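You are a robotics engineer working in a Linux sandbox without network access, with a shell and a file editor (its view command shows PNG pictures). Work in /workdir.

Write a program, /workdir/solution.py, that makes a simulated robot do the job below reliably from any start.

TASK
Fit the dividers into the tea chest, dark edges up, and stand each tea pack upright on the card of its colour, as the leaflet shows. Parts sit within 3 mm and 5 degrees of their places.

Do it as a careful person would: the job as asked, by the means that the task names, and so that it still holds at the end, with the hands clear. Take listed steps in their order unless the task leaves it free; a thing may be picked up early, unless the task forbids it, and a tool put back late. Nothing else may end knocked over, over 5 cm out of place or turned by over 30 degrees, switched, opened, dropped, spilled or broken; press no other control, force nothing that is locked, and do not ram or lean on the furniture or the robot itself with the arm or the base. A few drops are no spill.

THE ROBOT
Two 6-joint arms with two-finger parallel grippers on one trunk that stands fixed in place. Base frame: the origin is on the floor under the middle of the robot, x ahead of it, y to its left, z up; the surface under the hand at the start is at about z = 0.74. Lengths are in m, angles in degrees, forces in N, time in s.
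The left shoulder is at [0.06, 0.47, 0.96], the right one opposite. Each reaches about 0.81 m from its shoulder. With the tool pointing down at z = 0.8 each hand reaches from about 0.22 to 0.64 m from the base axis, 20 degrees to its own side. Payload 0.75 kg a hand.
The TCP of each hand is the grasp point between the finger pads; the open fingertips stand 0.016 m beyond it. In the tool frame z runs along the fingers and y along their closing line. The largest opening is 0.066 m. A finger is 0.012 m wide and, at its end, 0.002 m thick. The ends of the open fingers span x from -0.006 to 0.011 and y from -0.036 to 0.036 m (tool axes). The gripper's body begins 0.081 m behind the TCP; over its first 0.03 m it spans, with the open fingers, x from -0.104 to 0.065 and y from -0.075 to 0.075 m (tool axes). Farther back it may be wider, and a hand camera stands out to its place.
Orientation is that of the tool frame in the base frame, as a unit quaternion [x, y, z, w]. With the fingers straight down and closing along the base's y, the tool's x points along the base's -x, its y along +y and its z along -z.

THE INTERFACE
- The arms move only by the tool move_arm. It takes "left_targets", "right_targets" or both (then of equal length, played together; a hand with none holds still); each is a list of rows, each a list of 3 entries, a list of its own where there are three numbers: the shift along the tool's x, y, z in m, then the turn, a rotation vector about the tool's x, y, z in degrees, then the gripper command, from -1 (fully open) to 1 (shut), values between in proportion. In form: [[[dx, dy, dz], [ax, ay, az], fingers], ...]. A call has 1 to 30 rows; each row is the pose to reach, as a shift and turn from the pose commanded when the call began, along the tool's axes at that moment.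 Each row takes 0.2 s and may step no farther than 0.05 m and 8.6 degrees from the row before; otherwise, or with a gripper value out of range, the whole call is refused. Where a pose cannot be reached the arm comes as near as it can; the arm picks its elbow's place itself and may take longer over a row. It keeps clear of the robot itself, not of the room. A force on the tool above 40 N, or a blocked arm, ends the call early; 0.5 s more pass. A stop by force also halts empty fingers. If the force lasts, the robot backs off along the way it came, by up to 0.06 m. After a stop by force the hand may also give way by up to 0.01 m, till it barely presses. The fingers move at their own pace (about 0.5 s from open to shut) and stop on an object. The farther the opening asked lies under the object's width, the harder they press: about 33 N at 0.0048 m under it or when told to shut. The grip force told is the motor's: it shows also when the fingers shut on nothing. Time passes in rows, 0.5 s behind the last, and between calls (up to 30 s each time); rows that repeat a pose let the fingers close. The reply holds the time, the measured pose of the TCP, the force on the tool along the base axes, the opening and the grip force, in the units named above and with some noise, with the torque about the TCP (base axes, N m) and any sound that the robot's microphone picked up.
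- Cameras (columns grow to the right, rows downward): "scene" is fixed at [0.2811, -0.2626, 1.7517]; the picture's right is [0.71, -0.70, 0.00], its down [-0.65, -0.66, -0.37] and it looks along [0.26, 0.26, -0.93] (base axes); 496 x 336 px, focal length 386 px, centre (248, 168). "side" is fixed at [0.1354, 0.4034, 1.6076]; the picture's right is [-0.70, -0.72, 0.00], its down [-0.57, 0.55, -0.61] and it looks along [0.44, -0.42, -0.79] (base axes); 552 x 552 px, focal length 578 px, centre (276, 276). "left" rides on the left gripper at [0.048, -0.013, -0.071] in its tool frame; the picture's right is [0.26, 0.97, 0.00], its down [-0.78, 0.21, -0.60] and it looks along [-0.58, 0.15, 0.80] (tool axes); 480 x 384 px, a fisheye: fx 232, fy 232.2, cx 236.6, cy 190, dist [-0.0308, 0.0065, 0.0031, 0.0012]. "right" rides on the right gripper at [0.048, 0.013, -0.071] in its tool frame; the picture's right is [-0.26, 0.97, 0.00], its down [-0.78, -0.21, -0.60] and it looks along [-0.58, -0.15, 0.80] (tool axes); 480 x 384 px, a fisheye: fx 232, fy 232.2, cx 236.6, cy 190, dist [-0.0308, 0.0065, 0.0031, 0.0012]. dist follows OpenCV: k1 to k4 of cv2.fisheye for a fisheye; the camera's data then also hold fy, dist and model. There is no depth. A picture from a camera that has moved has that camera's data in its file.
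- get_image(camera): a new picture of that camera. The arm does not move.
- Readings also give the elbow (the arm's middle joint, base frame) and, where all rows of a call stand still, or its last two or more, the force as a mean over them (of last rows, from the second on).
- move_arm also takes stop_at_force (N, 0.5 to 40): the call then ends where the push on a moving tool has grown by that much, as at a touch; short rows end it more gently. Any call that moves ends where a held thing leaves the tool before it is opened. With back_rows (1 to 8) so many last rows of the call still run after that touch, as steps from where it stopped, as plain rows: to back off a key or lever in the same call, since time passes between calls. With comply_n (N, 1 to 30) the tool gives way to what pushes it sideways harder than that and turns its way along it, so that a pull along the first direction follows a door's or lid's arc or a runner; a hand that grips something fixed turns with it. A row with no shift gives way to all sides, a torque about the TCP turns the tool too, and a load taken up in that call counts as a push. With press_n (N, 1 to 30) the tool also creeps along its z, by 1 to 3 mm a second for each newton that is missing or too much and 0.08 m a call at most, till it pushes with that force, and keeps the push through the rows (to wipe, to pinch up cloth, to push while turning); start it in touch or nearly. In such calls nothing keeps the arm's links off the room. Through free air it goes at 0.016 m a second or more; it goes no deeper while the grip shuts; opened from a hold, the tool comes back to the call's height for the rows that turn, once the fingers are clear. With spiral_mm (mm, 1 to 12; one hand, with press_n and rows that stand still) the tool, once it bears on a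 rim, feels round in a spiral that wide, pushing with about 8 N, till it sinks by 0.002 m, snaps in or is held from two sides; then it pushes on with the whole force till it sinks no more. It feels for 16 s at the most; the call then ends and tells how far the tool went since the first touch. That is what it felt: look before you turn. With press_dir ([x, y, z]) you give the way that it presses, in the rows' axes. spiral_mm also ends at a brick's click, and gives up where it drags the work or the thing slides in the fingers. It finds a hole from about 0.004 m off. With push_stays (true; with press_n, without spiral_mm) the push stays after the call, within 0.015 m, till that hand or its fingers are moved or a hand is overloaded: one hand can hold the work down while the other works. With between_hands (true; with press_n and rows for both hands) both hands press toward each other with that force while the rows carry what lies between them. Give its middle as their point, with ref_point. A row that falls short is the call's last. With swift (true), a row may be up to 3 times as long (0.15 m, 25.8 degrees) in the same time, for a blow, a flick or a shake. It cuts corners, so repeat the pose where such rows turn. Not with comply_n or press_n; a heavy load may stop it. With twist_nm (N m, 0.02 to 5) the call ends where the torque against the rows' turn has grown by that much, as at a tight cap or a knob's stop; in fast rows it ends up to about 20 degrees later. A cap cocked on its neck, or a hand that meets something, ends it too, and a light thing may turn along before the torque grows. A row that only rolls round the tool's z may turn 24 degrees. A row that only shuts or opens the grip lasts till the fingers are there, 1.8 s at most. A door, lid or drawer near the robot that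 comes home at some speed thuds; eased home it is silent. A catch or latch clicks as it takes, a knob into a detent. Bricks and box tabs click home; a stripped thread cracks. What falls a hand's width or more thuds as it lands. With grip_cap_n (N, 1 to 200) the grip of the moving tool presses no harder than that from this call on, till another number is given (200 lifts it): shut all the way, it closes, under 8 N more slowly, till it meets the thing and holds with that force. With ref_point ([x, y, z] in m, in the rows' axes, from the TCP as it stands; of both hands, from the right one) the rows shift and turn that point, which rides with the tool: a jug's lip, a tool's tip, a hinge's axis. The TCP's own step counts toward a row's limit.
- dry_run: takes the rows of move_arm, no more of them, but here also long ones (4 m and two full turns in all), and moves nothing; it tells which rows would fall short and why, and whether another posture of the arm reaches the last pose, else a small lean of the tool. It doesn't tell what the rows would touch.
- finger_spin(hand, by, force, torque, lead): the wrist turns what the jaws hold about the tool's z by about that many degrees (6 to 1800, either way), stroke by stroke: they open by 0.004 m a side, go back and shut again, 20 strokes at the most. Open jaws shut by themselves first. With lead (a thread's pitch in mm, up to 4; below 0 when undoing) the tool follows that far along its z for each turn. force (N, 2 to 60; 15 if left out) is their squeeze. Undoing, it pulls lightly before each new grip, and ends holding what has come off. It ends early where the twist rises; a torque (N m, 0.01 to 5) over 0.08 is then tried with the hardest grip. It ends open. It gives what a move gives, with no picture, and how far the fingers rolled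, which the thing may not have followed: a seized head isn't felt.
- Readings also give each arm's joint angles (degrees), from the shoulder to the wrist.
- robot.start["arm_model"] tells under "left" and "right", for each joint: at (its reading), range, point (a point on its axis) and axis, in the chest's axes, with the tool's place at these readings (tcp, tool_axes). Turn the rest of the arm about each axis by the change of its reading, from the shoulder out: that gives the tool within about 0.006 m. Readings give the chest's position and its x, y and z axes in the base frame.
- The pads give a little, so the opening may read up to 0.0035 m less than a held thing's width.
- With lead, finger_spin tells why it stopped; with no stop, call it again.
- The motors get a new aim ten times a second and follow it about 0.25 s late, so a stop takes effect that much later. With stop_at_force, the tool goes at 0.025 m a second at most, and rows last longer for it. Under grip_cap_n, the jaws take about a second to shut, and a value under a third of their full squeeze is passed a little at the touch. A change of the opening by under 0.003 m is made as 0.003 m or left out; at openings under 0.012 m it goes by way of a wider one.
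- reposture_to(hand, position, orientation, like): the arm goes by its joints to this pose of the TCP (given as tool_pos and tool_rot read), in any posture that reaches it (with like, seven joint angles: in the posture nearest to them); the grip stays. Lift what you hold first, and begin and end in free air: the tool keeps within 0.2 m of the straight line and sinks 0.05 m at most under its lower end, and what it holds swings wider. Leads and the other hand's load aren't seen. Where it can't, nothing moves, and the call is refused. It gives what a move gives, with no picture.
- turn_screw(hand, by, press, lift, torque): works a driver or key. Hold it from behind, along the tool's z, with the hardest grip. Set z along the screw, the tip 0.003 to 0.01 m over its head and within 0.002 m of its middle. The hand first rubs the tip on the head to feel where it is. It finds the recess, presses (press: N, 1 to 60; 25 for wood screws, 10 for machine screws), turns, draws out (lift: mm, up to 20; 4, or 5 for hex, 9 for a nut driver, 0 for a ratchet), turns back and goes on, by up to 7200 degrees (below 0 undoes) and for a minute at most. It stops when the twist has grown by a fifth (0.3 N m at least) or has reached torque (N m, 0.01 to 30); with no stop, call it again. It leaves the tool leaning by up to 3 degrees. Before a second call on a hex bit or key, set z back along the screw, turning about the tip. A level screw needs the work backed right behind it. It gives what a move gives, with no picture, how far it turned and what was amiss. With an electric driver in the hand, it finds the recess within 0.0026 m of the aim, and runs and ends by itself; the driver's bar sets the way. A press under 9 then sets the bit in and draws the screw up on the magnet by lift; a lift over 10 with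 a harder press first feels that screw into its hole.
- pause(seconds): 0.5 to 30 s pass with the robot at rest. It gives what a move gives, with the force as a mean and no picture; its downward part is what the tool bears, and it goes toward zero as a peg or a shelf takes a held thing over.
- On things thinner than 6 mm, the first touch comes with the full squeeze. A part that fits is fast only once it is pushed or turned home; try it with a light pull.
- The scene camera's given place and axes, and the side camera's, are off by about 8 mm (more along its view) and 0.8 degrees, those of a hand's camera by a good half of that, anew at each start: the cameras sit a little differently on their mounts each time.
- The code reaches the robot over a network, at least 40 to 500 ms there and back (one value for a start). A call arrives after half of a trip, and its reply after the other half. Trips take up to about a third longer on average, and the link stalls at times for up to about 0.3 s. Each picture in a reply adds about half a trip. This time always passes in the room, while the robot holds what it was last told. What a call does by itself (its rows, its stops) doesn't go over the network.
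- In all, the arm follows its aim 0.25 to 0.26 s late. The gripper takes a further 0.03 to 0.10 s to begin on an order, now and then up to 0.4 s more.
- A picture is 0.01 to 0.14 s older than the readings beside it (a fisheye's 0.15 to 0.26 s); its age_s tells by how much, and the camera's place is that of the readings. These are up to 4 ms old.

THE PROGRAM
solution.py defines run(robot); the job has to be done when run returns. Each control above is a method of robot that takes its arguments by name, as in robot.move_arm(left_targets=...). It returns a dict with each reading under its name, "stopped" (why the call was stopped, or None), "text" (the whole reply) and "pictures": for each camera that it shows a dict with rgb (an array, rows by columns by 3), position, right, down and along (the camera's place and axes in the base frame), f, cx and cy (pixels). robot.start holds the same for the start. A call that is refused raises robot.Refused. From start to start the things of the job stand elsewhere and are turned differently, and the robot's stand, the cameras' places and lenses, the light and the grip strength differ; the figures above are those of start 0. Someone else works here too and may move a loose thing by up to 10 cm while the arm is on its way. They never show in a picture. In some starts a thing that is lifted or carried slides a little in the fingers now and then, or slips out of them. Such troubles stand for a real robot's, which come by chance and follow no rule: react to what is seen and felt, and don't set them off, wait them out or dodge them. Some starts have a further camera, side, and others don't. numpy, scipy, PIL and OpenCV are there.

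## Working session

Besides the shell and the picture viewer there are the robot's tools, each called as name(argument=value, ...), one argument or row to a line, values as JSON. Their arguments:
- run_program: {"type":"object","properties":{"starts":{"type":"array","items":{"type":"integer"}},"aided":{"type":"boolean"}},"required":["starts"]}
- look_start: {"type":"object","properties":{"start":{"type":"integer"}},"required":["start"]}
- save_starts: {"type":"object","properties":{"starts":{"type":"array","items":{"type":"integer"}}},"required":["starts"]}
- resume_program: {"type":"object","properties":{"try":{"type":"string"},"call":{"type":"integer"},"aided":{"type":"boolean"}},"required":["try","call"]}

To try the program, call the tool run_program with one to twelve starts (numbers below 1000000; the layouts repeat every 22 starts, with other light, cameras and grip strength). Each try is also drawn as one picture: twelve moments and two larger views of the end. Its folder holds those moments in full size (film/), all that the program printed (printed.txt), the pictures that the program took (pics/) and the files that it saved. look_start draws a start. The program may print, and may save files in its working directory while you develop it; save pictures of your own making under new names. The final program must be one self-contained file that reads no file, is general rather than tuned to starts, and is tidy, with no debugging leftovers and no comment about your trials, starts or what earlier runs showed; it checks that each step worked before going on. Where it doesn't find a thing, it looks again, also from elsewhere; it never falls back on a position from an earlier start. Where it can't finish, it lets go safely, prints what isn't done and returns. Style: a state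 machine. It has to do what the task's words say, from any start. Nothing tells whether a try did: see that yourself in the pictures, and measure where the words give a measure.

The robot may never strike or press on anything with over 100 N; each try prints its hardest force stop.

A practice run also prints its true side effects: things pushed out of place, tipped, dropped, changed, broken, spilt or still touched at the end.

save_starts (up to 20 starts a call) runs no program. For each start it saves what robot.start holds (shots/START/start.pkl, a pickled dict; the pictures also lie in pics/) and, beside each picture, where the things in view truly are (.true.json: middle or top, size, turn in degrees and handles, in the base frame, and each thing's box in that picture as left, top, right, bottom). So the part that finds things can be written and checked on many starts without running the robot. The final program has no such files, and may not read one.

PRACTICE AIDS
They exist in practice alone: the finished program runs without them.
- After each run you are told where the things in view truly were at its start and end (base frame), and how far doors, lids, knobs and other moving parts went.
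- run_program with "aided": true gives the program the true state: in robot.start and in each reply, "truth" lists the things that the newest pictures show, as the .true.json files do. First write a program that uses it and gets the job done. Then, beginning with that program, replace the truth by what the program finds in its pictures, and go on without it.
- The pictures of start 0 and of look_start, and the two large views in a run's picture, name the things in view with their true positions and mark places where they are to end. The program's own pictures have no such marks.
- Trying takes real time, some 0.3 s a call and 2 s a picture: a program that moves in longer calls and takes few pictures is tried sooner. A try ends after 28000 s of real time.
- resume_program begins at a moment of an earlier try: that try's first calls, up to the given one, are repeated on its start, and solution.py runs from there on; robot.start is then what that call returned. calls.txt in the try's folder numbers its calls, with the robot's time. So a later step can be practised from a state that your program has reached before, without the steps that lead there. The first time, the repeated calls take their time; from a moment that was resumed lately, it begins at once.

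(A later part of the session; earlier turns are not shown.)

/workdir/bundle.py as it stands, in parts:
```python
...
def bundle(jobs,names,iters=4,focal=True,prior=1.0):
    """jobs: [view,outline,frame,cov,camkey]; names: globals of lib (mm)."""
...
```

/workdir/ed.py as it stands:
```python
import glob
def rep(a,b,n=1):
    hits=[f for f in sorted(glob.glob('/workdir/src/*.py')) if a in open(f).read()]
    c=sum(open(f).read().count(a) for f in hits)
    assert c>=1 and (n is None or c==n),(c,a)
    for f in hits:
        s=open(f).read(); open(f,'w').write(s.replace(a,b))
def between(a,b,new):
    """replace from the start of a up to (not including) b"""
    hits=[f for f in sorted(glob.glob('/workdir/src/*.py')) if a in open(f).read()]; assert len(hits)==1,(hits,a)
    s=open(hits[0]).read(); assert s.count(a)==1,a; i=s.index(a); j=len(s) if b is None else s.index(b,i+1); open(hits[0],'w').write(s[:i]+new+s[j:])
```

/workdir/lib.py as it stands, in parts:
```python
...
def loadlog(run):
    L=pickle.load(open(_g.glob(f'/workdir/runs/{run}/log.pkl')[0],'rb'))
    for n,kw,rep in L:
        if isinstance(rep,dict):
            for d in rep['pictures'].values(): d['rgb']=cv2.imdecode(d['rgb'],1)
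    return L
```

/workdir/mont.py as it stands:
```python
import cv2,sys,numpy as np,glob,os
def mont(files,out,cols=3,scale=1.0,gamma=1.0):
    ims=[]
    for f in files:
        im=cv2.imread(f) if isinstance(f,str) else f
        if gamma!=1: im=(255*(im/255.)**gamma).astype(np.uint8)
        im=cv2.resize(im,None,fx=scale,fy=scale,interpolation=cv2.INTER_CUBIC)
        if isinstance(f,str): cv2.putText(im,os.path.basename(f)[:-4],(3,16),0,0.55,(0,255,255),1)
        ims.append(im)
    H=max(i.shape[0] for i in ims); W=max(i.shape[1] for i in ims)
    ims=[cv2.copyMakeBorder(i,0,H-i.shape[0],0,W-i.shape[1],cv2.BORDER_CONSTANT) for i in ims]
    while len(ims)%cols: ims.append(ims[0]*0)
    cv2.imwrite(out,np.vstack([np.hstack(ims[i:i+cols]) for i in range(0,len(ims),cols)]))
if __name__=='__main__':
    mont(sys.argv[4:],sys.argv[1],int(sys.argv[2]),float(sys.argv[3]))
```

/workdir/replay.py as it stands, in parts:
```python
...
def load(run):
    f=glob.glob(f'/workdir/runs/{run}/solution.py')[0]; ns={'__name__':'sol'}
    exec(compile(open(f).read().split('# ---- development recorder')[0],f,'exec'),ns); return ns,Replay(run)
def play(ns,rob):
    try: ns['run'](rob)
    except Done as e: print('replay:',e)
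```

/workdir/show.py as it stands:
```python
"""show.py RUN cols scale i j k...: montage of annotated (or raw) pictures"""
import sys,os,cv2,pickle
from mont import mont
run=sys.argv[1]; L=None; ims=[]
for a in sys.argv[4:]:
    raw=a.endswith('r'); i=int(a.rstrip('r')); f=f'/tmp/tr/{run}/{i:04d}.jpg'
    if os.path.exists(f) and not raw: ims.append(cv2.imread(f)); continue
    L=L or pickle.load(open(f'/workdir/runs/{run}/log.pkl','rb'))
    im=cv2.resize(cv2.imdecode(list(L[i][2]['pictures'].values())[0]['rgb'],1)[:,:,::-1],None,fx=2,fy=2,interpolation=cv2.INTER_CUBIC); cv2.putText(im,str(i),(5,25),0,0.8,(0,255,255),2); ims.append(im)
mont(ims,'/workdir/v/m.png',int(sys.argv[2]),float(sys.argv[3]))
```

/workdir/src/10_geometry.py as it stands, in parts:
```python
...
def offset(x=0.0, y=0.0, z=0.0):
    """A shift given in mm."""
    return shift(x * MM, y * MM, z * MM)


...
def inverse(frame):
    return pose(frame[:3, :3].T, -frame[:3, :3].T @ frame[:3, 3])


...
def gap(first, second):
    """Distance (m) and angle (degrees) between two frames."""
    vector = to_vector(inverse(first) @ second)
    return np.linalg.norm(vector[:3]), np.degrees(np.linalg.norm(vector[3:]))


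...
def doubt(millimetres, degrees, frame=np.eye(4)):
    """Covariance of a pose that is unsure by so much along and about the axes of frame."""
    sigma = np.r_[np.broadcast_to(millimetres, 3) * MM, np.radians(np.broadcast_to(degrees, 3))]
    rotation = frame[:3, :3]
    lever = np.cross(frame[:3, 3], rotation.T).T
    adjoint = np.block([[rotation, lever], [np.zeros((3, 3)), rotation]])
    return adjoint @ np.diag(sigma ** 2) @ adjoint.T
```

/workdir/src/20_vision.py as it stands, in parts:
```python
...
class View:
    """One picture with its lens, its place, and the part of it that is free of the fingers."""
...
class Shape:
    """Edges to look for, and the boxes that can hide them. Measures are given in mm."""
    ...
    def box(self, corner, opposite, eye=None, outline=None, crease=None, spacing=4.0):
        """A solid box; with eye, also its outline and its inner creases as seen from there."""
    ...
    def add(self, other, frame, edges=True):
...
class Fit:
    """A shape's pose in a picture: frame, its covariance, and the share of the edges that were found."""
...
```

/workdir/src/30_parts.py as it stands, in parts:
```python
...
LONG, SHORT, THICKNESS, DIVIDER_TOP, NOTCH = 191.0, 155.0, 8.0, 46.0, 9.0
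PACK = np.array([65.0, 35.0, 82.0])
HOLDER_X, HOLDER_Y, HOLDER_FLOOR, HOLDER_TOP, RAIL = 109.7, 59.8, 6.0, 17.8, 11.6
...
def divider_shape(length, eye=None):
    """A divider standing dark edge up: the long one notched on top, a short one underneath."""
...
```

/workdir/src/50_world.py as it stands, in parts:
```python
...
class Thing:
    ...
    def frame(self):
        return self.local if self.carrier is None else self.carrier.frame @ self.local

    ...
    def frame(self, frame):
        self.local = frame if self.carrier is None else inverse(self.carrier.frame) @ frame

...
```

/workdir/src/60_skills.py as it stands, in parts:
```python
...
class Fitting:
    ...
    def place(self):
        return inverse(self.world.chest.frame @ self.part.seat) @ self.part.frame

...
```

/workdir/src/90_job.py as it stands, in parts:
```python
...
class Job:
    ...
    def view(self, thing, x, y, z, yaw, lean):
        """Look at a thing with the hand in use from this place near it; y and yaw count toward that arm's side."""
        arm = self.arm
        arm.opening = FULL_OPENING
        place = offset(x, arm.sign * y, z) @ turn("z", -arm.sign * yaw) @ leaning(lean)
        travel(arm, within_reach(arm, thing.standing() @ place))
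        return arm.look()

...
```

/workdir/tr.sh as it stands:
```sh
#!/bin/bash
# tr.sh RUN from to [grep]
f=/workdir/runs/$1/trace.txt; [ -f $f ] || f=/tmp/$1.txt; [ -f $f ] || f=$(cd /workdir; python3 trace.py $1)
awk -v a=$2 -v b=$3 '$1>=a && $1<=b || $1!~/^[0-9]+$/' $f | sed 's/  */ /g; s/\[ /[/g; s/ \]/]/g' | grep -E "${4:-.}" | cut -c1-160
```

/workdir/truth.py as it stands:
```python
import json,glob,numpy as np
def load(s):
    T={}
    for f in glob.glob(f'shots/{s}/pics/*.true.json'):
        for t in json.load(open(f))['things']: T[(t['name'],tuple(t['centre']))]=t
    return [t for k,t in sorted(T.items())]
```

```bash
cd /workdir && python3 trace.py 016_start5 && ./tr.sh 016_start5 228 300
```

```text
/workdir/runs/016_start5/trace.txt
 228 fit chest q=0.79 n=253 d= [0.6 0.1 -1.5] [0.15 0.25 -0.15]
 228 fit black pack q=0.82 n=120 d= [-1.6 0.7 -1.7] [0.3 0.06 0.09]
 228 PRINT black pack [3.5 0.8]
 228 STATE choose_part black pack t=359
 228 STATE pick_part blue pack t=359
 229 move r [422. -242. 898.] err [3.6 2.4 6.2] [0.4 -1. -0.1] w=54.1 F=[2.2, 1.7, -0.5]
 230 fit blue pack q=0.91 n=158 d= [-0.9 -0.2 -2.7] [0.22 -0.04 -1.33]
 231 move r [420. -242. 852.] err [3.7 1.3 5.3] [0.3 -0.8 0.5] w=54.1 F=[0.3, -0.2, 1.3]
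 232 move r [420. -242. 852.] err [1.4 1. 1.4] [0. -0.3 -0.2] w=54.1 F=[0.1, -0.4, 0.1]
 233 fit blue pack q=0.88 n=158 d= [-0.1 -0.4 -1.7] [0.27 -0.14 0.04]
 234 move r [419. -242. 829.] err [1.4 0.2 0.5] [0.3 -0.2 -0.2] w=54.1 F=[1.3, 0.3, 0.7]
 235 move r [419. -242. 829.] err [0.2 -0.6 0.1] [-0.1 0.1 0.] w=54.1 F=[1.0, 1.2, -0.9]
 236 fit blue pack q=0.91 n=158 d= [-0.5 0.1 -1.2] [0.18 -0.18 -0.05]
 237 grip (0.0, 10) w=33.8
 238 move r [420. -242. 939.] err [-1.3 0.1 2.9] [0.3 -0.2 0.3] w=33.8 F=[-0.4, 0.3, -1.4]
 238 STATE fit_part blue pack t=374
 238 > run
 239 move r [362. -4. 932.] err [0.7 -2.3 -4.7] [-0.7 0.2 -0.2] w=33.8 F=[-1.0, -1.8, -0.4] at [-7.6 -11.4 91.3] [-0.7 0.21 -0.19]
 240 fit blue pack q=0.83 n=137 d= [1.4 0.2 -0.3] [0.27 -0.19 0.04]
 240 fit chest q=0.91 n=231 d= [-0.2 -0.1 -0.9] [0.08 -0.03 -0.14]
 240 SEEN [-5.4 -10.4 90.3] [-0.35 0.38 0.23]
 240 > enter
 241 move r [368. 4. 892.] err [2.1 1.6 2.4] [0.4 -0.2 0.5] w=33.8 F=[-0.9, -1.5, -0.2] at [2.4 2.2 57.6] [0.44 -0.19 0.47]
 242 move r [368. 4. 892.] err [-0. -1. -1.2] [-0.2 -0. -0.2] w=33.8 F=[2.8, 3.1, 0.0] at [0. -1.4 54.] [-0.22 -0.03 -0.18]
 243 fit blue pack q=0.88 n=137 d= [0.3 0.2 -0.1] [0.25 -0.22 -0.]
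 243 fit chest q=0.79 n=212 d= [-0.4 0.2 -1.1] [0.06 0.2 -0.06]
 243 SEEN [0.5 -1.3 54.3] [-0.28 -0.45 -0.07]
 244 move r [368. 4. 890.] err [0.1 -0.2 -0.5] [-0.1 0.2 -0.1] w=33.8 F=[-2.7, -4.7, -0.5] at [-0.2 -0.3 52.7] [-0.07 0.19 -0.15]
 245 FEEL r [368. 4. 871.] err [-0.1 -0.8 -1.7] [0. -0.1 -0.1] w=33.8 F=[0.8, 1.0, 0.4] at [-0. -0.8 32.5] [0. -0.06 -0.12]
 246 fit blue pack q=0.81 n=137 d= [0.2 0.1 -0.1] [0.22 -0.14 -0.]
 246 fit chest q=0.72 n=183 d= [-0.3 0.3 -0.5] [0.28 0.11 0.16]
 246 fit chest q=0.72 n=182 d= [-0.3 0.3 -0.5] [0.32 0.12 0.16]
 246 SEEN [0.7 -0.6 31.7] [-0.31 -0.15 -0.17]
 246 > centre
 247 FEEL r [367. 4. 844.] err [0.4 -0.1 -0.1] [0.1 -0.2 -0.] w=33.8 F=[0.4, 0.5, 0.7] at [0.6 -0.1 5.9] [0.05 -0.17 -0.02]
 248 move r [367. 4. 842.] err [-0.1 -0.3 -0.8] [-0.3 -0. -0.1] w=33.8 F=[-0.6, -2.2, 0.1] at [-0.1 -0.8 3.2] [-0.29 -0.04 -0.05]
 249 FEEL r [367. 4. 836.] err [-0.4 -0.2 0.4] [0. -0.2 0.1] w=33.8 F=[0.1, 0.6, 0.6] at [-0.1 -0.1 -1.6] [0.03 -0.18 0.14]
 250 fit blue pack q=0.82 n=95 d= [0.4 -0.1 -0.1] [0.06 -0.21 -0.05]
 250 fit chest q=0.66 n=125 d= [0.4 -0.7 -0.1] [0.51 0.03 -0.05]
 250 fit chest q=0.67 n=125 d= [0.4 -0.8 -0.1] [0.59 0.01 -0.05]
 250 SEEN [-0.2 0.6 -2.1] [-0.4 -0.23 0.2]
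 251 move r [368. 2. 842.] err [0.4 -1.4 -0.9] [-0.3 0. 0.1] w=33.8 F=[2.3, 4.9, -0.5] at [0.3 -1.8 3.1] [-0.3 0.04 0.06]
 252 move r [368. 2. 842.] err [0.3 -0.5 -0.8] [-0.1 -0.1 -0.] w=33.8 F=[1.0, 2.8, -1.5] at [0.4 -0.6 3.2] [-0.07 -0.08 -0.05]
 253 FEEL r [368. 2. 836.] err [0.5 0.3 1.3] [0.2 0. 0.] w=33.8 F=[0.3, 0.2, -0.4] at [0.5 0.6 -0.7] [0.15 0.01 0.05]
 254 fit blue pack q=0.83 n=99 d= [-0.1 -0. 0.] [0.12 0.07 -0.04]
 254 fit chest q=0.66 n=124 d= [-0.1 0.2 -0.1] [0.52 -0.01 -0.01]
 254 fit chest q=0.66 n=124 d= [-0.1 0.2 -0.1] [0.54 -0. -0.01]
 254 SEEN [0.3 0.8 -0.6] [0.27 0.11 0.13]
 255 FEEL r [368. 3. 838.] err [-0. 0.2 -0.4] [0.1 0. -0.1] w=33.8 F=[0.1, 0.9, -0.4]
 256 grip (42.0,) w=41.9
 257 move r [368. 3. 892.] err [-1.2 -1.6 -2.7] [-0.4 0.3 0.1] w=41.9 F=[-0.1, 0.2, -0.5]
 257 STATE check_part blue pack t=398
 258 grip (66.0,) w=65.8
 259 fit chest q=0.80 n=249 d= [0.3 0.1 -0.8] [0.13 -0.02 -0.03]
 259 fit blue pack q=0.76 n=128 d= [-0.6 0.9 -1.4] [-0.42 -0.43 0.12]
 259 PRINT blue pack [2.6 0.4]
 259 STATE choose_part blue pack t=399
 259 STATE pick_part green pack t=399
 260 move r [620. -340. 896.] err [-0.1 -2.5 4.5] [0.1 -0.3 -0.4] w=54.1 F=[-2.9, -1.3, -0.3]
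 261 fit green pack q=0.94 n=158 d= [-3.2 -1. -1.7] [0.14 -0.36 0.07]
 262 move r [617. -341. 853.] err [1.5 0.6 2.2] [-0. -0.3 0.1] w=54.1 F=[0.8, 0.3, 1.3]
 263 fit green pack q=0.94 n=158 d= [-0.4 -0.2 -1.3] [0.1 -0.34 -0.04]
 264 move r [617. -341. 829.] err [0.2 0.3 1.6] [-0. -0.2 -0.2] w=54.1 F=[0.8, -0.9, 1.2]
 265 fit green pack q=0.94 n=158 d= [-0.1 0.2 -0.9] [0.14 -0.37 0.02]
 266 grip (0.0, 10) w=33.8
 267 move r [616. -341. 939.] err [0.2 0.2 -1.8] [0. 0.2 -0.] w=33.8 F=[-0.4, -0.1, -1.6]
 267 STATE fit_part green pack t=413
 267 > run
 268 move r [360. -53. 932.] err [-0.8 -1.3 0.3] [0.3 -0.2 0.1] w=33.8 F=[0.6, 0.9, 1.3] at [-8.6 -8.9 96.3] [0.28 -0.16 0.07]
 269 fit green pack q=0.84 n=137 d= [-0.3 -0.4 -0.5] [-0.17 -0.26 -0.03]
 269 fit chest q=0.74 n=144 d= [-0.2 -0.3 -0.5] [0.04 -0.29 0.05]
 269 fit chest q=0.74 n=144 d= [-0.2 -0.3 -0.5] [0.05 -0.35 0.05]
 269 SEEN [-8.1 -9.1 95.3] [0.22 -0.09 -0.12]
 269 > enter
 270 move r [368. -45. 893.] err [-0.3 -0.8 -1.] [-0.3 0. 0.1] w=33.8 F=[-2.0, -2.7, 0.1] at [-0.4 -1.2 54.2] [-0.26 0.05 0.14]
 271 fit green pack q=0.91 n=136 d= [0. -0.5 -0.1] [-0.23 -0.03 -0.02]
 271 fit chest q=0.78 n=151 d= [0.1 -0.5 -0.9] [-0.15 0.25 -0.33]
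 271 SEEN [-1.1 -0.4 55.1] [-0.15 -0.5 0.61]
 272 move r [369. -45. 890.] err [-0.7 0.7 0.7] [0.1 0.2 -0.1] w=33.8 F=[-2.3, -2.6, -0.6] at [-0.9 0.8 53.9] [0.06 0.17 -0.06]
 273 move r [369. -45. 890.] err [-0.2 0.7 0.4] [0.1 0.2 -0.1] w=33.8 F=[1.3, 2.6, 0.1] at [-0.4 0.8 53.6] [0.06 0.17 -0.06]
 274 FEEL r [369. -45. 871.] err [1. 0.3 0.6] [0. -0.1 -0.] w=33.8 F=[0.5, 0.1, 0.5] at [1.1 0.4 34.8] [0.01 -0.11 -0.01]
 275 fit green pack q=0.90 n=136 d= [0.1 -0.6 0.] [-0.32 -0.08 -0.02]
 275 fit chest q=0.83 n=130 d= [0.1 1.1 1.5] [-0.57 -0.28 0.3]
 275 SEEN [1.1 -1.5 31.8] [0.28 0.38 -0.26]
 275 > centre
 276 FEEL r [368. -43. 846.] err [1.7 0.3 1.1] [-0.1 0.2 -0.2] w=33.8 F=[0.5, 0.9, 2.1] at [1.4 0.2 7.1] [-0.06 0.21 -0.15]
 277 move r [368. -43. 844.] err [-0. -0.1 -0.2] [-0. -0. 0.3] w=33.8 F=[2.6, 2.8, -0.6] at [0.1 -0.1 3.8] [-0. -0.04 0.26]
 278 FEEL r [369. -43. 838.] err [-0.8 -0.6 -1.5] [-0.2 0.2 -0.] w=33.8 F=[-0.4, -1.0, -0.4] at [-1.1 -0.9 -3.5] [-0.22 0.19 -0.03]
 279 fit green pack q=0.82 n=89 d= [0.6 -0.5 -0.2] [-0.21 -0.4 -0.08]
 279 fit chest q=0.67 n=103 d= [-0.5 -1.2 -0.4] [0.19 0.05 -0.06]
 279 fit chest q=0.68 n=105 d= [-0.5 -1.3 -0.5] [0.28 0.03 -0.04]
 279 SEEN [-0.1 0.8 -1.3] [-1.01 -0.47 0.07]
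 280 FEEL r [368. -43. 836.] err [0.3 -0.5 0.2] [-0.1 -0. -0.] w=33.8 F=[0.0, 0.3, -0.3]
 281 grip (42.0,) w=41.9
 282 move r [367. -44. 891.] err [0.5 1.5 1.1] [0.1 -0. 0.1] w=41.9 F=[-0.9, 0.3, -1.5]
 282 STATE check_part green pack t=434
 283 grip (66.0,) w=65.8
 284 fit chest q=0.76 n=207 d= [0.2 0.4 -1.] [0.21 -0.13 0.11]
 284 fit green pack q=0.80 n=118 d= [-0. -0.5 -0.8] [0.62 0.05 -0.14]
 284 PRINT green pack [2.1 0.6]
 284 STATE choose_part green pack t=435
 284 STATE pick_part yellow pack t=435
 285 move r [410. -404. 897.] err [4.3 0.4 4.9] [0.2 -1.2 -0.4] w=55.2 F=[1.3, 0.5, 0.6]
 286 fit yellow pack q=0.94 n=158 d= [-4.8 -1.6 -2.1] [-0.31 -0.58 0.03]
 287 move r [405. -405. 852.] err [2.2 0.1 2.5] [-0. -0.2 0.] w=55.2 F=[-0.1, 0.3, 1.6]
 288 move r [405. -405. 852.] err [1.3 0. 1.1] [-0. -0.2 0.] w=55.2 F=[0.3, -0.2, 2.1]
 289 fit yellow pack q=0.95 n=158 d= [-0.4 0. -1.4] [-0.2 -0.6 -0.23]
 290 move r [404. -405. 829.] err [0.3 0.3 1.5] [0.2 0. -0.1] w=55.2 F=[0.9, -0.4, 0.9]
 291 fit yellow pack q=0.94 n=158 d= [-0.2 0.2 -1.] [-0.11 -0.56 0.08]
 292 grip (0.0, 10) w=33.8
 293 move r [403. -406. 939.] err [-1.7 0.4 1.7] [0.2 -0.7 0.2] w=33.8 F=[0.1, 0.1, -2.4]
 293 STATE fit_part yellow pack t=450
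 293 > run
 294 move r [361. -102. 932.] err [-1.4 -1.8 -4.7] [-0.4 0.3 -0.1] w=33.8 F=[-0.5, -1.3, 0.8] at [-9.9 -10.4 91.3] [-0.41 0.26 -0.05]
 295 fit yellow pack q=0.88 n=137 d= [0.7 0.2 -0.4] [0.31 -0.35 -0.03]
 295 fit chest q=0.64 n=68 d= [-0.4 -0.5 -1.] [0.07 -0.14 -0.04]
 295 fit chest q=0.64 n=68 d= [-0.4 -0.5 -1.] [0.07 -0.18 -0.03]
 295 SEEN [-8.6 -10.4 91.] [0.01 -0.06 -0.31]
 295 > enter
 296 move r [368. -93. 892.] err [1.8 0.2 1.1] [0.2 -0.4 -0.1] w=33.8 F=[-0.7, -1.0, 0.2] at [2.4 0.4 56.3] [0.15 -0.38 -0.06]
 297 move r [368. -93. 892.] err [0.6 -1.1 -1.9] [-0.4 0.1 -0.1] w=33.8 F=[-0.7, -0.4, 0.4] at [0.4 -1.8 53.3] [-0.4 0.1 -0.11]
 298 move r [368. -93. 892.] err [-0.2 0.3 0.5] [0. -0.1 0.2] w=33.8 F=[2.1, 3.2, -0.7] at [0. 0.4 55.7] [0.02 -0.15 0.16]
 299 fit yellow pack q=0.86 n=137 d= [-0.1 0.3 -0.] [0.29 0.09 0.03]
 299 fit chest q=0.48 n=62 d= [0.2 -0.2 -1.1] [0.04 -0.12 -0.16]
 299 fit chest q=0.47 n=63 d= [0.3 -0.3 -1.2] [0.04 -0.14 -0.23]
 299 fit chest q=0.19 n=196 d= [-0. -4.4 -2.] [0.45 0.35 0.31]
 299 PRINT the chest is not to be seen
```

```bash
cd /workdir && python3 show.py 016_start5 3 0.6 240 246 254 259 295 299
```

```text
(no output)
```

View /workdir/v/m.png

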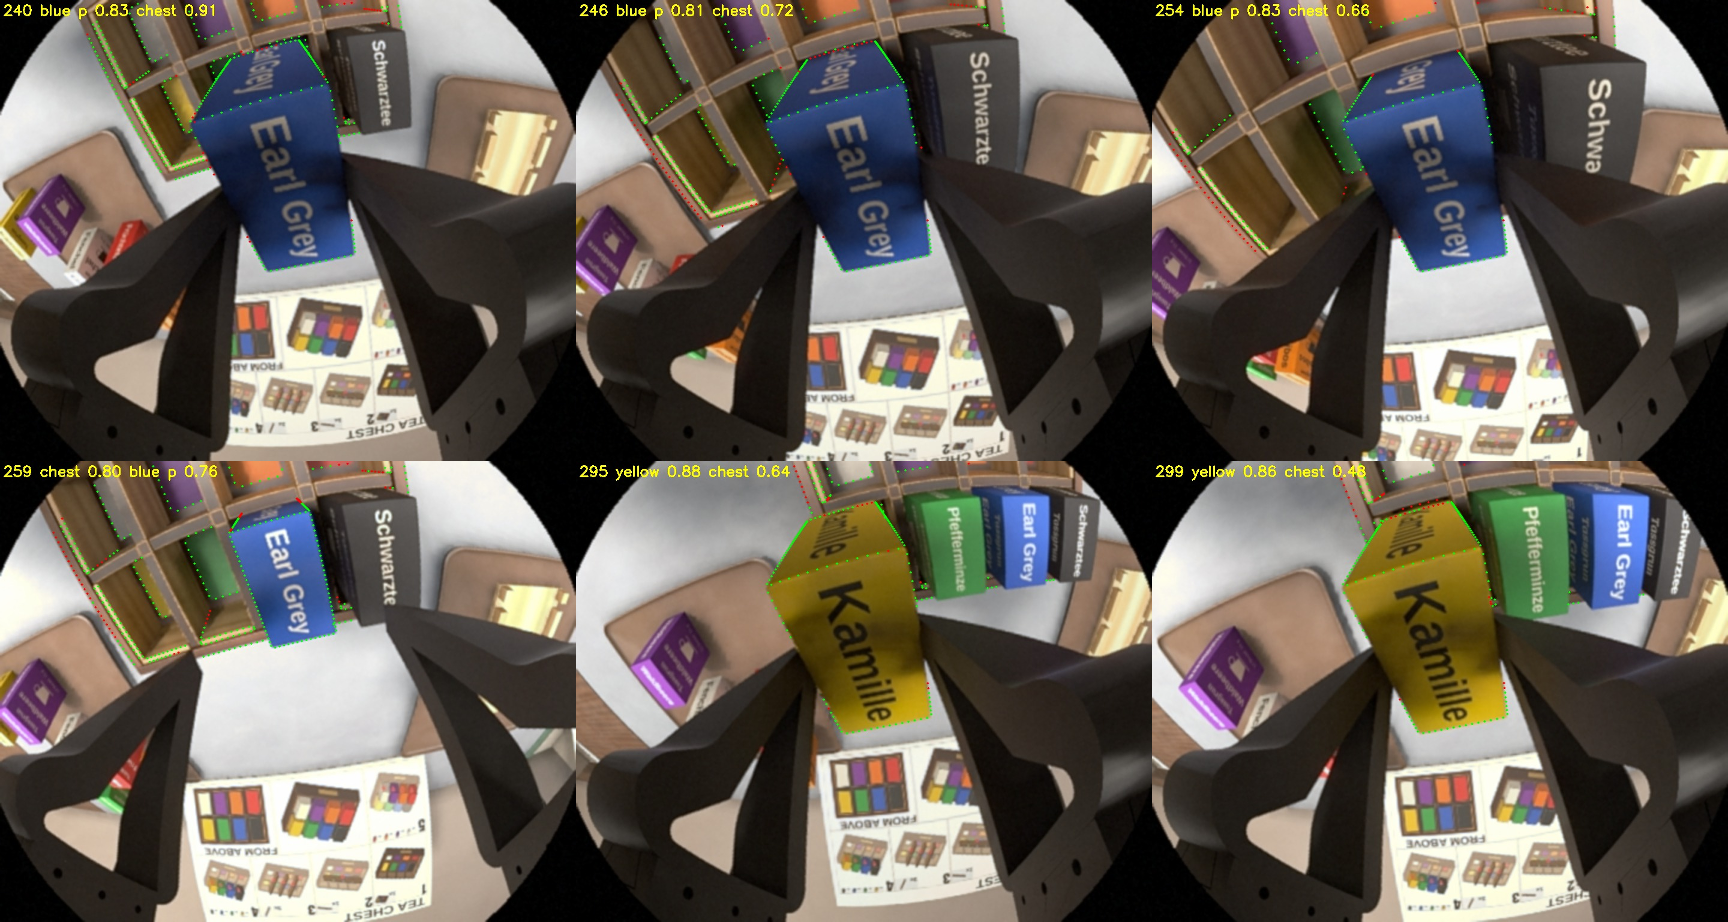

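```bash
cd /workdir && cat > /tmp/a.py <<'E'
import lib,json
L=lib.loadlog('016_start5')
print(L[0][2]['arm_model']['right']['range'])
for i in (259,284,299):
    t=L[i][2]['truth']
    for x in (t if isinstance(t,list) else sum(t.values(),[])):
        print(i,x)
E
PYTHONPATH=. python3 /tmp/a.py | cut -c1-220 | grep -E "range|\[\[|chest|blue|black|green|^259.*divider'"; cat bundle.py; cat t_packs.py | head -40
```

```text
import lib
from lib import *
from scipy.spatial import cKDTree
def bundle(jobs,names,iters=4,focal=True,prior=1.0):
    """jobs: [view,outline,frame,cov,camkey]; names: globals of lib (mm)."""
    cams=sorted({j[4] for j in jobs}); n=len(names)+len(cams)
    for it in range(iters):
        H=np.eye(n)*prior; g=np.zeros(n); Q=[];RR=[]; fits=[]
        if not focal: H[len(names):,len(names):]*=1e9
        for j in jobs:
            v,outline,F,C,key=j; f=Fit(v,outline,F,C); fits.append(f)
            if f.count<60 or f.quality<0.5: continue
            s=f.steps; o,t=s.nearest(1.5); eye=carry(inverse(f.frame),v.place[:3,3]); S=outline(eye); d,idx=cKDTree(S.points).query(s.points); t=t*(d<1e-6)
            px=v.pixels(s.points,f.frame); A=np.zeros((s.count,n))
            for k,nm in enumerate(names):
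                v0=getattr(lib,nm)
                for e in(1e-4,-1e-4):
                    setattr(lib,nm,v0+e); P=outline(eye).points; setattr(lib,nm,v0)
                    if len(P)==len(S.points): A[:,k]=((v.pixels(P[idx],f.frame)-v.pixels(S.points[idx],f.frame))*s.normal).sum(1)/e; break
            A[:,len(names)+cams.index(key)]=((px-v.centre)*s.normal).sum(1)/100
            E=s.effect; I=np.linalg.inv(E.T@(E*t[:,None])+np.eye(6)*0.1); B=A.T@(E*t[:,None])
            H+=A.T@(A*t[:,None])-B@I@B.T; g+=A.T@(t*o)-B@I@(E.T@(t*o)); Q.append(f.quality); RR.append(np.median(abs(o[t>0.1])))
        x=np.linalg.solve(H,g)*1.3
        for k,nm in enumerate(names): setattr(lib,nm,getattr(lib,nm)+x[k])
        for v,key in {id(j[0]):(j[0],j[4]) for j in jobs}.values(): v.focal=v.focal*(1+x[len(names)+cams.index(key)]/100)
        if it in(0,iters-1): print(len(Q),'q %.3f r %.3f'%(np.mean(Q),np.mean(RR)),{nm:round(float(getattr(lib,nm)),2) for nm in names},np.array(list({j[4]:j[0].focal[0] for j in jobs}.values())))
    return fits
def mkview(d):
    v=View(d['pic'],d['tool']@d['mount'],d['bal']); v.free=d['free']; return v
from bundle import *
import truth
V=pickle.load(open('views.pkl','rb')); ims=[]
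for i,d in enumerate(V):
    if i%9>=5 or d['side']!='right': continue
    T={t['name'].split()[0]:tpose(t,TABLE+.004) for t in truth.load(d['start']) if 'tea pack' in t['name']}
    for c in T:
        if abs(wrapped(heading(T[c]),180))>45: T[c]=T[c]@turn('z',90)
    v=mkview(d); im=canvas(v)
    def every(eye):
        s=Shape()
        for c,F in T.items(): s.add(pack_shape(c,carry(inverse(F),eye)),F)
        return s
    g=Fit(v,every,np.eye(4),doubt(10,3,d['tool'])); out=[]
    for c,F in T.items():
        def one(eye):
            s=pack_shape(c,eye)
            for c2,F2 in T.items():
                if c2!=c: s.add(pack_shape(c2),inverse(F)@F2)
            return s
        f=Fit(v,one,F,doubt(10,(3,3,8),shift(z=.08))); drawfit(im,f)
        e=to_vector(inverse(g.frame@F@shift(z=.082))@f.frame@shift(z=.082))
        if f.count>60: out.append('%s %.2f %.1f/%.1f'%(c[:3],f.quality,np.linalg.norm(e[:3])*1e3,np.degrees(np.linalg.norm(e[3:]))))
    print(d['start'],'%.2f'%g.quality,' | '.join(out)); ims.append(im)
mont(ims[2::5],'v/m.png',2,1)Traceback (most recent call last):
  File "/tmp/a.py", line 1, in <module>
    import lib,json
  File "/workdir/lib.py", line 3, in <module>
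    for _f in sorted(_g.glob('/workdir/src/[1-8]*.py')): exec(compile(open(_f).read(),_f,'exec'))
                                                         ~~~~^^^^^^^^^^^^^^^^^^^^^^^^^^^^^^^^^^^^
  File "/workdir/src/10_geometry.py", line 1, in <module>
    import cv2
ModuleNotFoundError: No module named 'cv2'
```

```bash
cd /workdir && cp /tmp/a.py t_a.py && python3 t_a.py | cut -c1-260 | grep -E "range|\[\[|chest|blue|black|green|^259.*divider'"
```

```text
[[-175.0, 175.0], [-104.0, 70.0], [0.0, 0.0], [2.0, 178.0], [-175.0, 175.0], [-105.0, 126.0], [-175.0, 175.0]]
259 {'name': 'long divider', 'centre': [0.338, -0.031, 0.774], 'size': [0.191, 0.008, 0.046], 'yaw': -90.0, 'tilt': 0, 'foot_top_z': [0.751, 0.797]}
259 {'name': 'short divider', 'centre': [0.338, 0.017, 0.774], 'size': [0.155, 0.008, 0.046], 'yaw': 0.0, 'tilt': 0, 'foot_top_z': [0.751, 0.797]}
259 {'name': 'short divider', 'centre': [0.338, -0.079, 0.774], 'size': [0.155, 0.008, 0.046], 'yaw': 0.0, 'tilt': 0, 'foot_top_z': [0.751, 0.797]}
259 {'name': 'short divider', 'centre': [0.338, -0.031, 0.774], 'size': [0.155, 0.008, 0.046], 'yaw': 0.0, 'tilt': 0, 'foot_top_z': [0.751, 0.797]}
259 {'name': 'black tea pack', 'centre': [0.375, 0.044, 0.792], 'size': [0.035, 0.065, 0.082], 'yaw': -90.0, 'tilt': 0, 'foot_top_z': [0.751, 0.833]}
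259 {'name': 'blue tea pack', 'centre': [0.375, -0.004, 0.792], 'size': [0.035, 0.065, 0.082], 'yaw': -90.0, 'tilt': 0, 'foot_top_z': [0.751, 0.833]}
259 {'name': 'green tea pack', 'centre': [0.617, -0.354, 0.785], 'size': [0.035, 0.065, 0.082], 'yaw': -99.0, 'tilt': 0, 'foot_top_z': [0.744, 0.826]}
259 {'name': 'orange tea pack', 'centre': [0.626, -0.273, 0.785], 'size': [0.035, 0.065, 0.082], 'yaw': -97.0, 'tilt': 0, 'foot_top_z': [0.744, 0.826]}
259 {'name': 'tea chest', 'centre': [0.338, -0.031, 0.77], 'size': [0.208, 0.172, 0.06], 'yaw': -90.0, 'tilt': 0, 'foot_top_z': [0.74, 0.8]}
284 {'name': 'black tea pack', 'centre': [0.375, 0.044, 0.792], 'size': [0.035, 0.065, 0.082], 'yaw': -90.0, 'tilt': 0, 'foot_top_z': [0.751, 0.833]}
284 {'name': 'blue tea pack', 'centre': [0.375, -0.004, 0.792], 'size': [0.035, 0.065, 0.082], 'yaw': -90.0, 'tilt': 0, 'foot_top_z': [0.751, 0.833]}
284 {'name': 'green tea pack', 'centre': [0.375, -0.054, 0.792], 'size': [0.035, 0.065, 0.082], 'yaw': -90.0, 'tilt': 0, 'foot_top_z': [0.751, 0.833]}
284 {'name': 'orange tea pack', 'centre': [0.626, -0.273, 0.785], 'size': [0.035, 0.065, 0.082], 'yaw': -97.0, 'tilt': 0, 'foot_top_z': [0.744, 0.826]}
284 {'name': 'tea chest', 'centre': [0.338, -0.031, 0.77], 'size': [0.208, 0.172, 0.06], 'yaw': -90.0, 'tilt': 0, 'foot_top_z': [0.74, 0.8]}
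299 {'name': 'black tea pack', 'centre': [0.375, 0.044, 0.792], 'size': [0.035, 0.065, 0.082], 'yaw': -90.0, 'tilt': 0, 'foot_top_z': [0.751, 0.833]}
299 {'name': 'blue tea pack', 'centre': [0.375, -0.004, 0.792], 'size': [0.035, 0.065, 0.082], 'yaw': -90.0, 'tilt': 0, 'foot_top_z': [0.751, 0.833]}
299 {'name': 'green tea pack', 'centre': [0.375, -0.054, 0.792], 'size': [0.035, 0.065, 0.082], 'yaw': -90.0, 'tilt': 0, 'foot_top_z': [0.751, 0.833]}
299 {'name': 'orange tea pack', 'centre': [0.626, -0.273, 0.785], 'size': [0.035, 0.065, 0.082], 'yaw': -97.0, 'tilt': 0, 'foot_top_z': [0.744, 0.826]}
299 {'name': 'tea chest', 'centre': [0.338, -0.031, 0.77], 'size': [0.208, 0.172, 0.06], 'yaw': -90.0, 'tilt': 0, 'foot_top_z': [0.74, 0.8]}
```

```bash
cd /workdir && cat > collect.py <<'E'
"""collect.py RUN...: all fits of a run as (call, thing name, view, frame, others) for offline study"""
import sys,replay,lib,pickle
from lib import np
def collect(run):
    ns,rob=replay.load(run); out={}; f0=ns['World'].fit; ns['print']=lambda *a:None
    def fit(w,view,thing,*a,**k):
        f=f0(w,view,thing,*a,**k); key=(rob.i,thing.name)
        if key not in out or f.quality>out[key]['q']:
            v=lib.View.__new__(lib.View); v.__dict__.update({k:x for k,x in view.__dict__.items()}); v.rgb=v.rgb.astype(np.float16)
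            out[key]=dict(i=rob.i,name=thing.name,view=v,frame=f.frame,q=f.quality,held=type(thing.carrier).__name__=='Arm',
              others=[(o.name,o.frame,getattr(o.carrier,'name',None),getattr(o,'seat',None)) for o in (w.chest,w.holder,*w.dividers,*w.packs) if o is not thing],truth=rob.log[rob.i][2].get('truth'))
        return f
    ns['World'].fit=fit; replay.play(ns,rob); return list(out.values())
E
cat > t_p2.py <<'E'
from bundle import *
import collect
D=collect.collect('016_start5')
lib.PX,lib.PY,lib.PZ=64.,34.,82.
def shp(n,eye=None):
    s=Shape(); P=np.array([lib.PX,lib.PY,lib.PZ])
    if 'pack' in n: s.box(P*(-.5,-.5,0),P*(.5,.5,1),eye,n.split()[0],n.split()[0]+' crease',2.5); return s
    return {'chest':chest_shape,'divider holder':holder_shape,'long divider':lambda e:divider_shape(LONG,e),'short divider':lambda e:divider_shape(SHORT,e)}[n](eye)
def job(d):
    d['view'].rgb=d['view'].rgb.astype(np.float32)
    def outline(eye):
        s=shp(d['name'],eye)
        for n,F,c,_ in d['others']:
            if gap(F,d['frame'])[0]<0.2: s.add(shp(n),inverse(d['frame'])@F,edges=False)
        return s
    return [d['view'],outline,d['frame'],doubt(3,1.5),'r']
for sel,name in((lambda d:d['held'],'held'),(lambda d:not d['held'] and d['i']>170,'standing')):
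    lib.PX,lib.PY,lib.PZ=64.,34.,82.
    J=[job(d) for d in D if 'pack' in d['name'] and sel(d)]; print(name,len(J))
    fits=bundle(J,['PY','PZ'],focal=False,prior=0.1)
lib.PX,lib.PY,lib.PZ=64.,34.,82.
for d in D:
    if 'pack' in d['name'] and not d['held'] and d['i']>170:
        j=job(d); f=Fit(*j[:4]); top=f.frame@offset(z=82)
        print(d['i'],d['name'],'%.2f'%f.quality,(top[:3,3]*1e3).round(1),np.degrees(f.frame[:2,2]).round(1),(d['view'].place[:3,3]*1e3-top[:3,3]*1e3).round())
E
python3 t_p2.py
```

```text
held 18
18 q 0.816 r 0.162 {'PY': 33.85, 'PZ': 82.47} [232.]
18 q 0.813 r 0.150 {'PY': 33.87, 'PZ': 82.59} [232.]
standing 15
15 q 0.895 r 0.179 {'PY': 34.57, 'PZ': 83.22} [232.]
15 q 0.896 r 0.111 {'PY': 34.48, 'PZ': 83.18} [232.]
183 black pack 0.89 [ 504.5 -413.3  826.6] [ 0.  -0.7] [-64.  13. 114.]
185 black pack 0.92 [ 504.1 -412.5  826.2] [-0.4 -0.1] [-65.  14.  71.]
187 black pack 0.94 [ 503.8 -412.9  826.5] [-0.4 -0. ] [-65.  14.  47.]
228 black pack 0.85 [364.5  53.6 833.2] [ 0.7 -0.9] [-66.   6. 108.]
230 blue pack 0.90 [ 418.  -241.3  825.9] [-0.1 -0.3] [-45.  17. 136.]
233 blue pack 0.88 [ 417.6 -241.6  826.2] [-0.1 -0.3] [-49.  18.  85.]
236 blue pack 0.89 [ 417.1 -241.4  826.2] [-0.1 -0.2] [-50.  16.  60.]
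259 blue pack 0.77 [365.7   5.3 833.2] [ 0.  -0.2] [-52.   5. 116.]
261 green pack 0.94 [ 615.4 -340.4  827. ] [-0.4 -0.1] [-49.  15. 130.]
263 green pack 0.93 [ 615.  -340.4  826.6] [-0.4 -0.1] [-50.  17.  86.]
265 green pack 0.93 [ 614.9 -340.3  826.5] [-0.4 -0.1] [-51.  17.  62.]
284 green pack 0.76 [366.2 -44.2 832.9] [-0.2  0.2] [-52.  11. 118.]
286 yellow pack 0.93 [ 403.1 -404.7  826.5] [-0.7  0.3] [-44.  16. 132.]
289 yellow pack 0.95 [ 402.6 -404.8  826.4] [-0.6  0.3] [-51.  14.  84.]
291 yellow pack 0.93 [ 402.5 -404.6  826.3] [-0.5  0.2] [-51.  14.  61.]
```

```bash
cd /workdir && python3 - <<'E'
from ed import *
rep("PACK = np.array([65.0, 35.0, 82.0])","PACK = np.array([64.0, 34.2, 82.0])")
E
python3 show.py 016_start5 2 0.95 166 166r 228 228r
```

```text
(no output)
```

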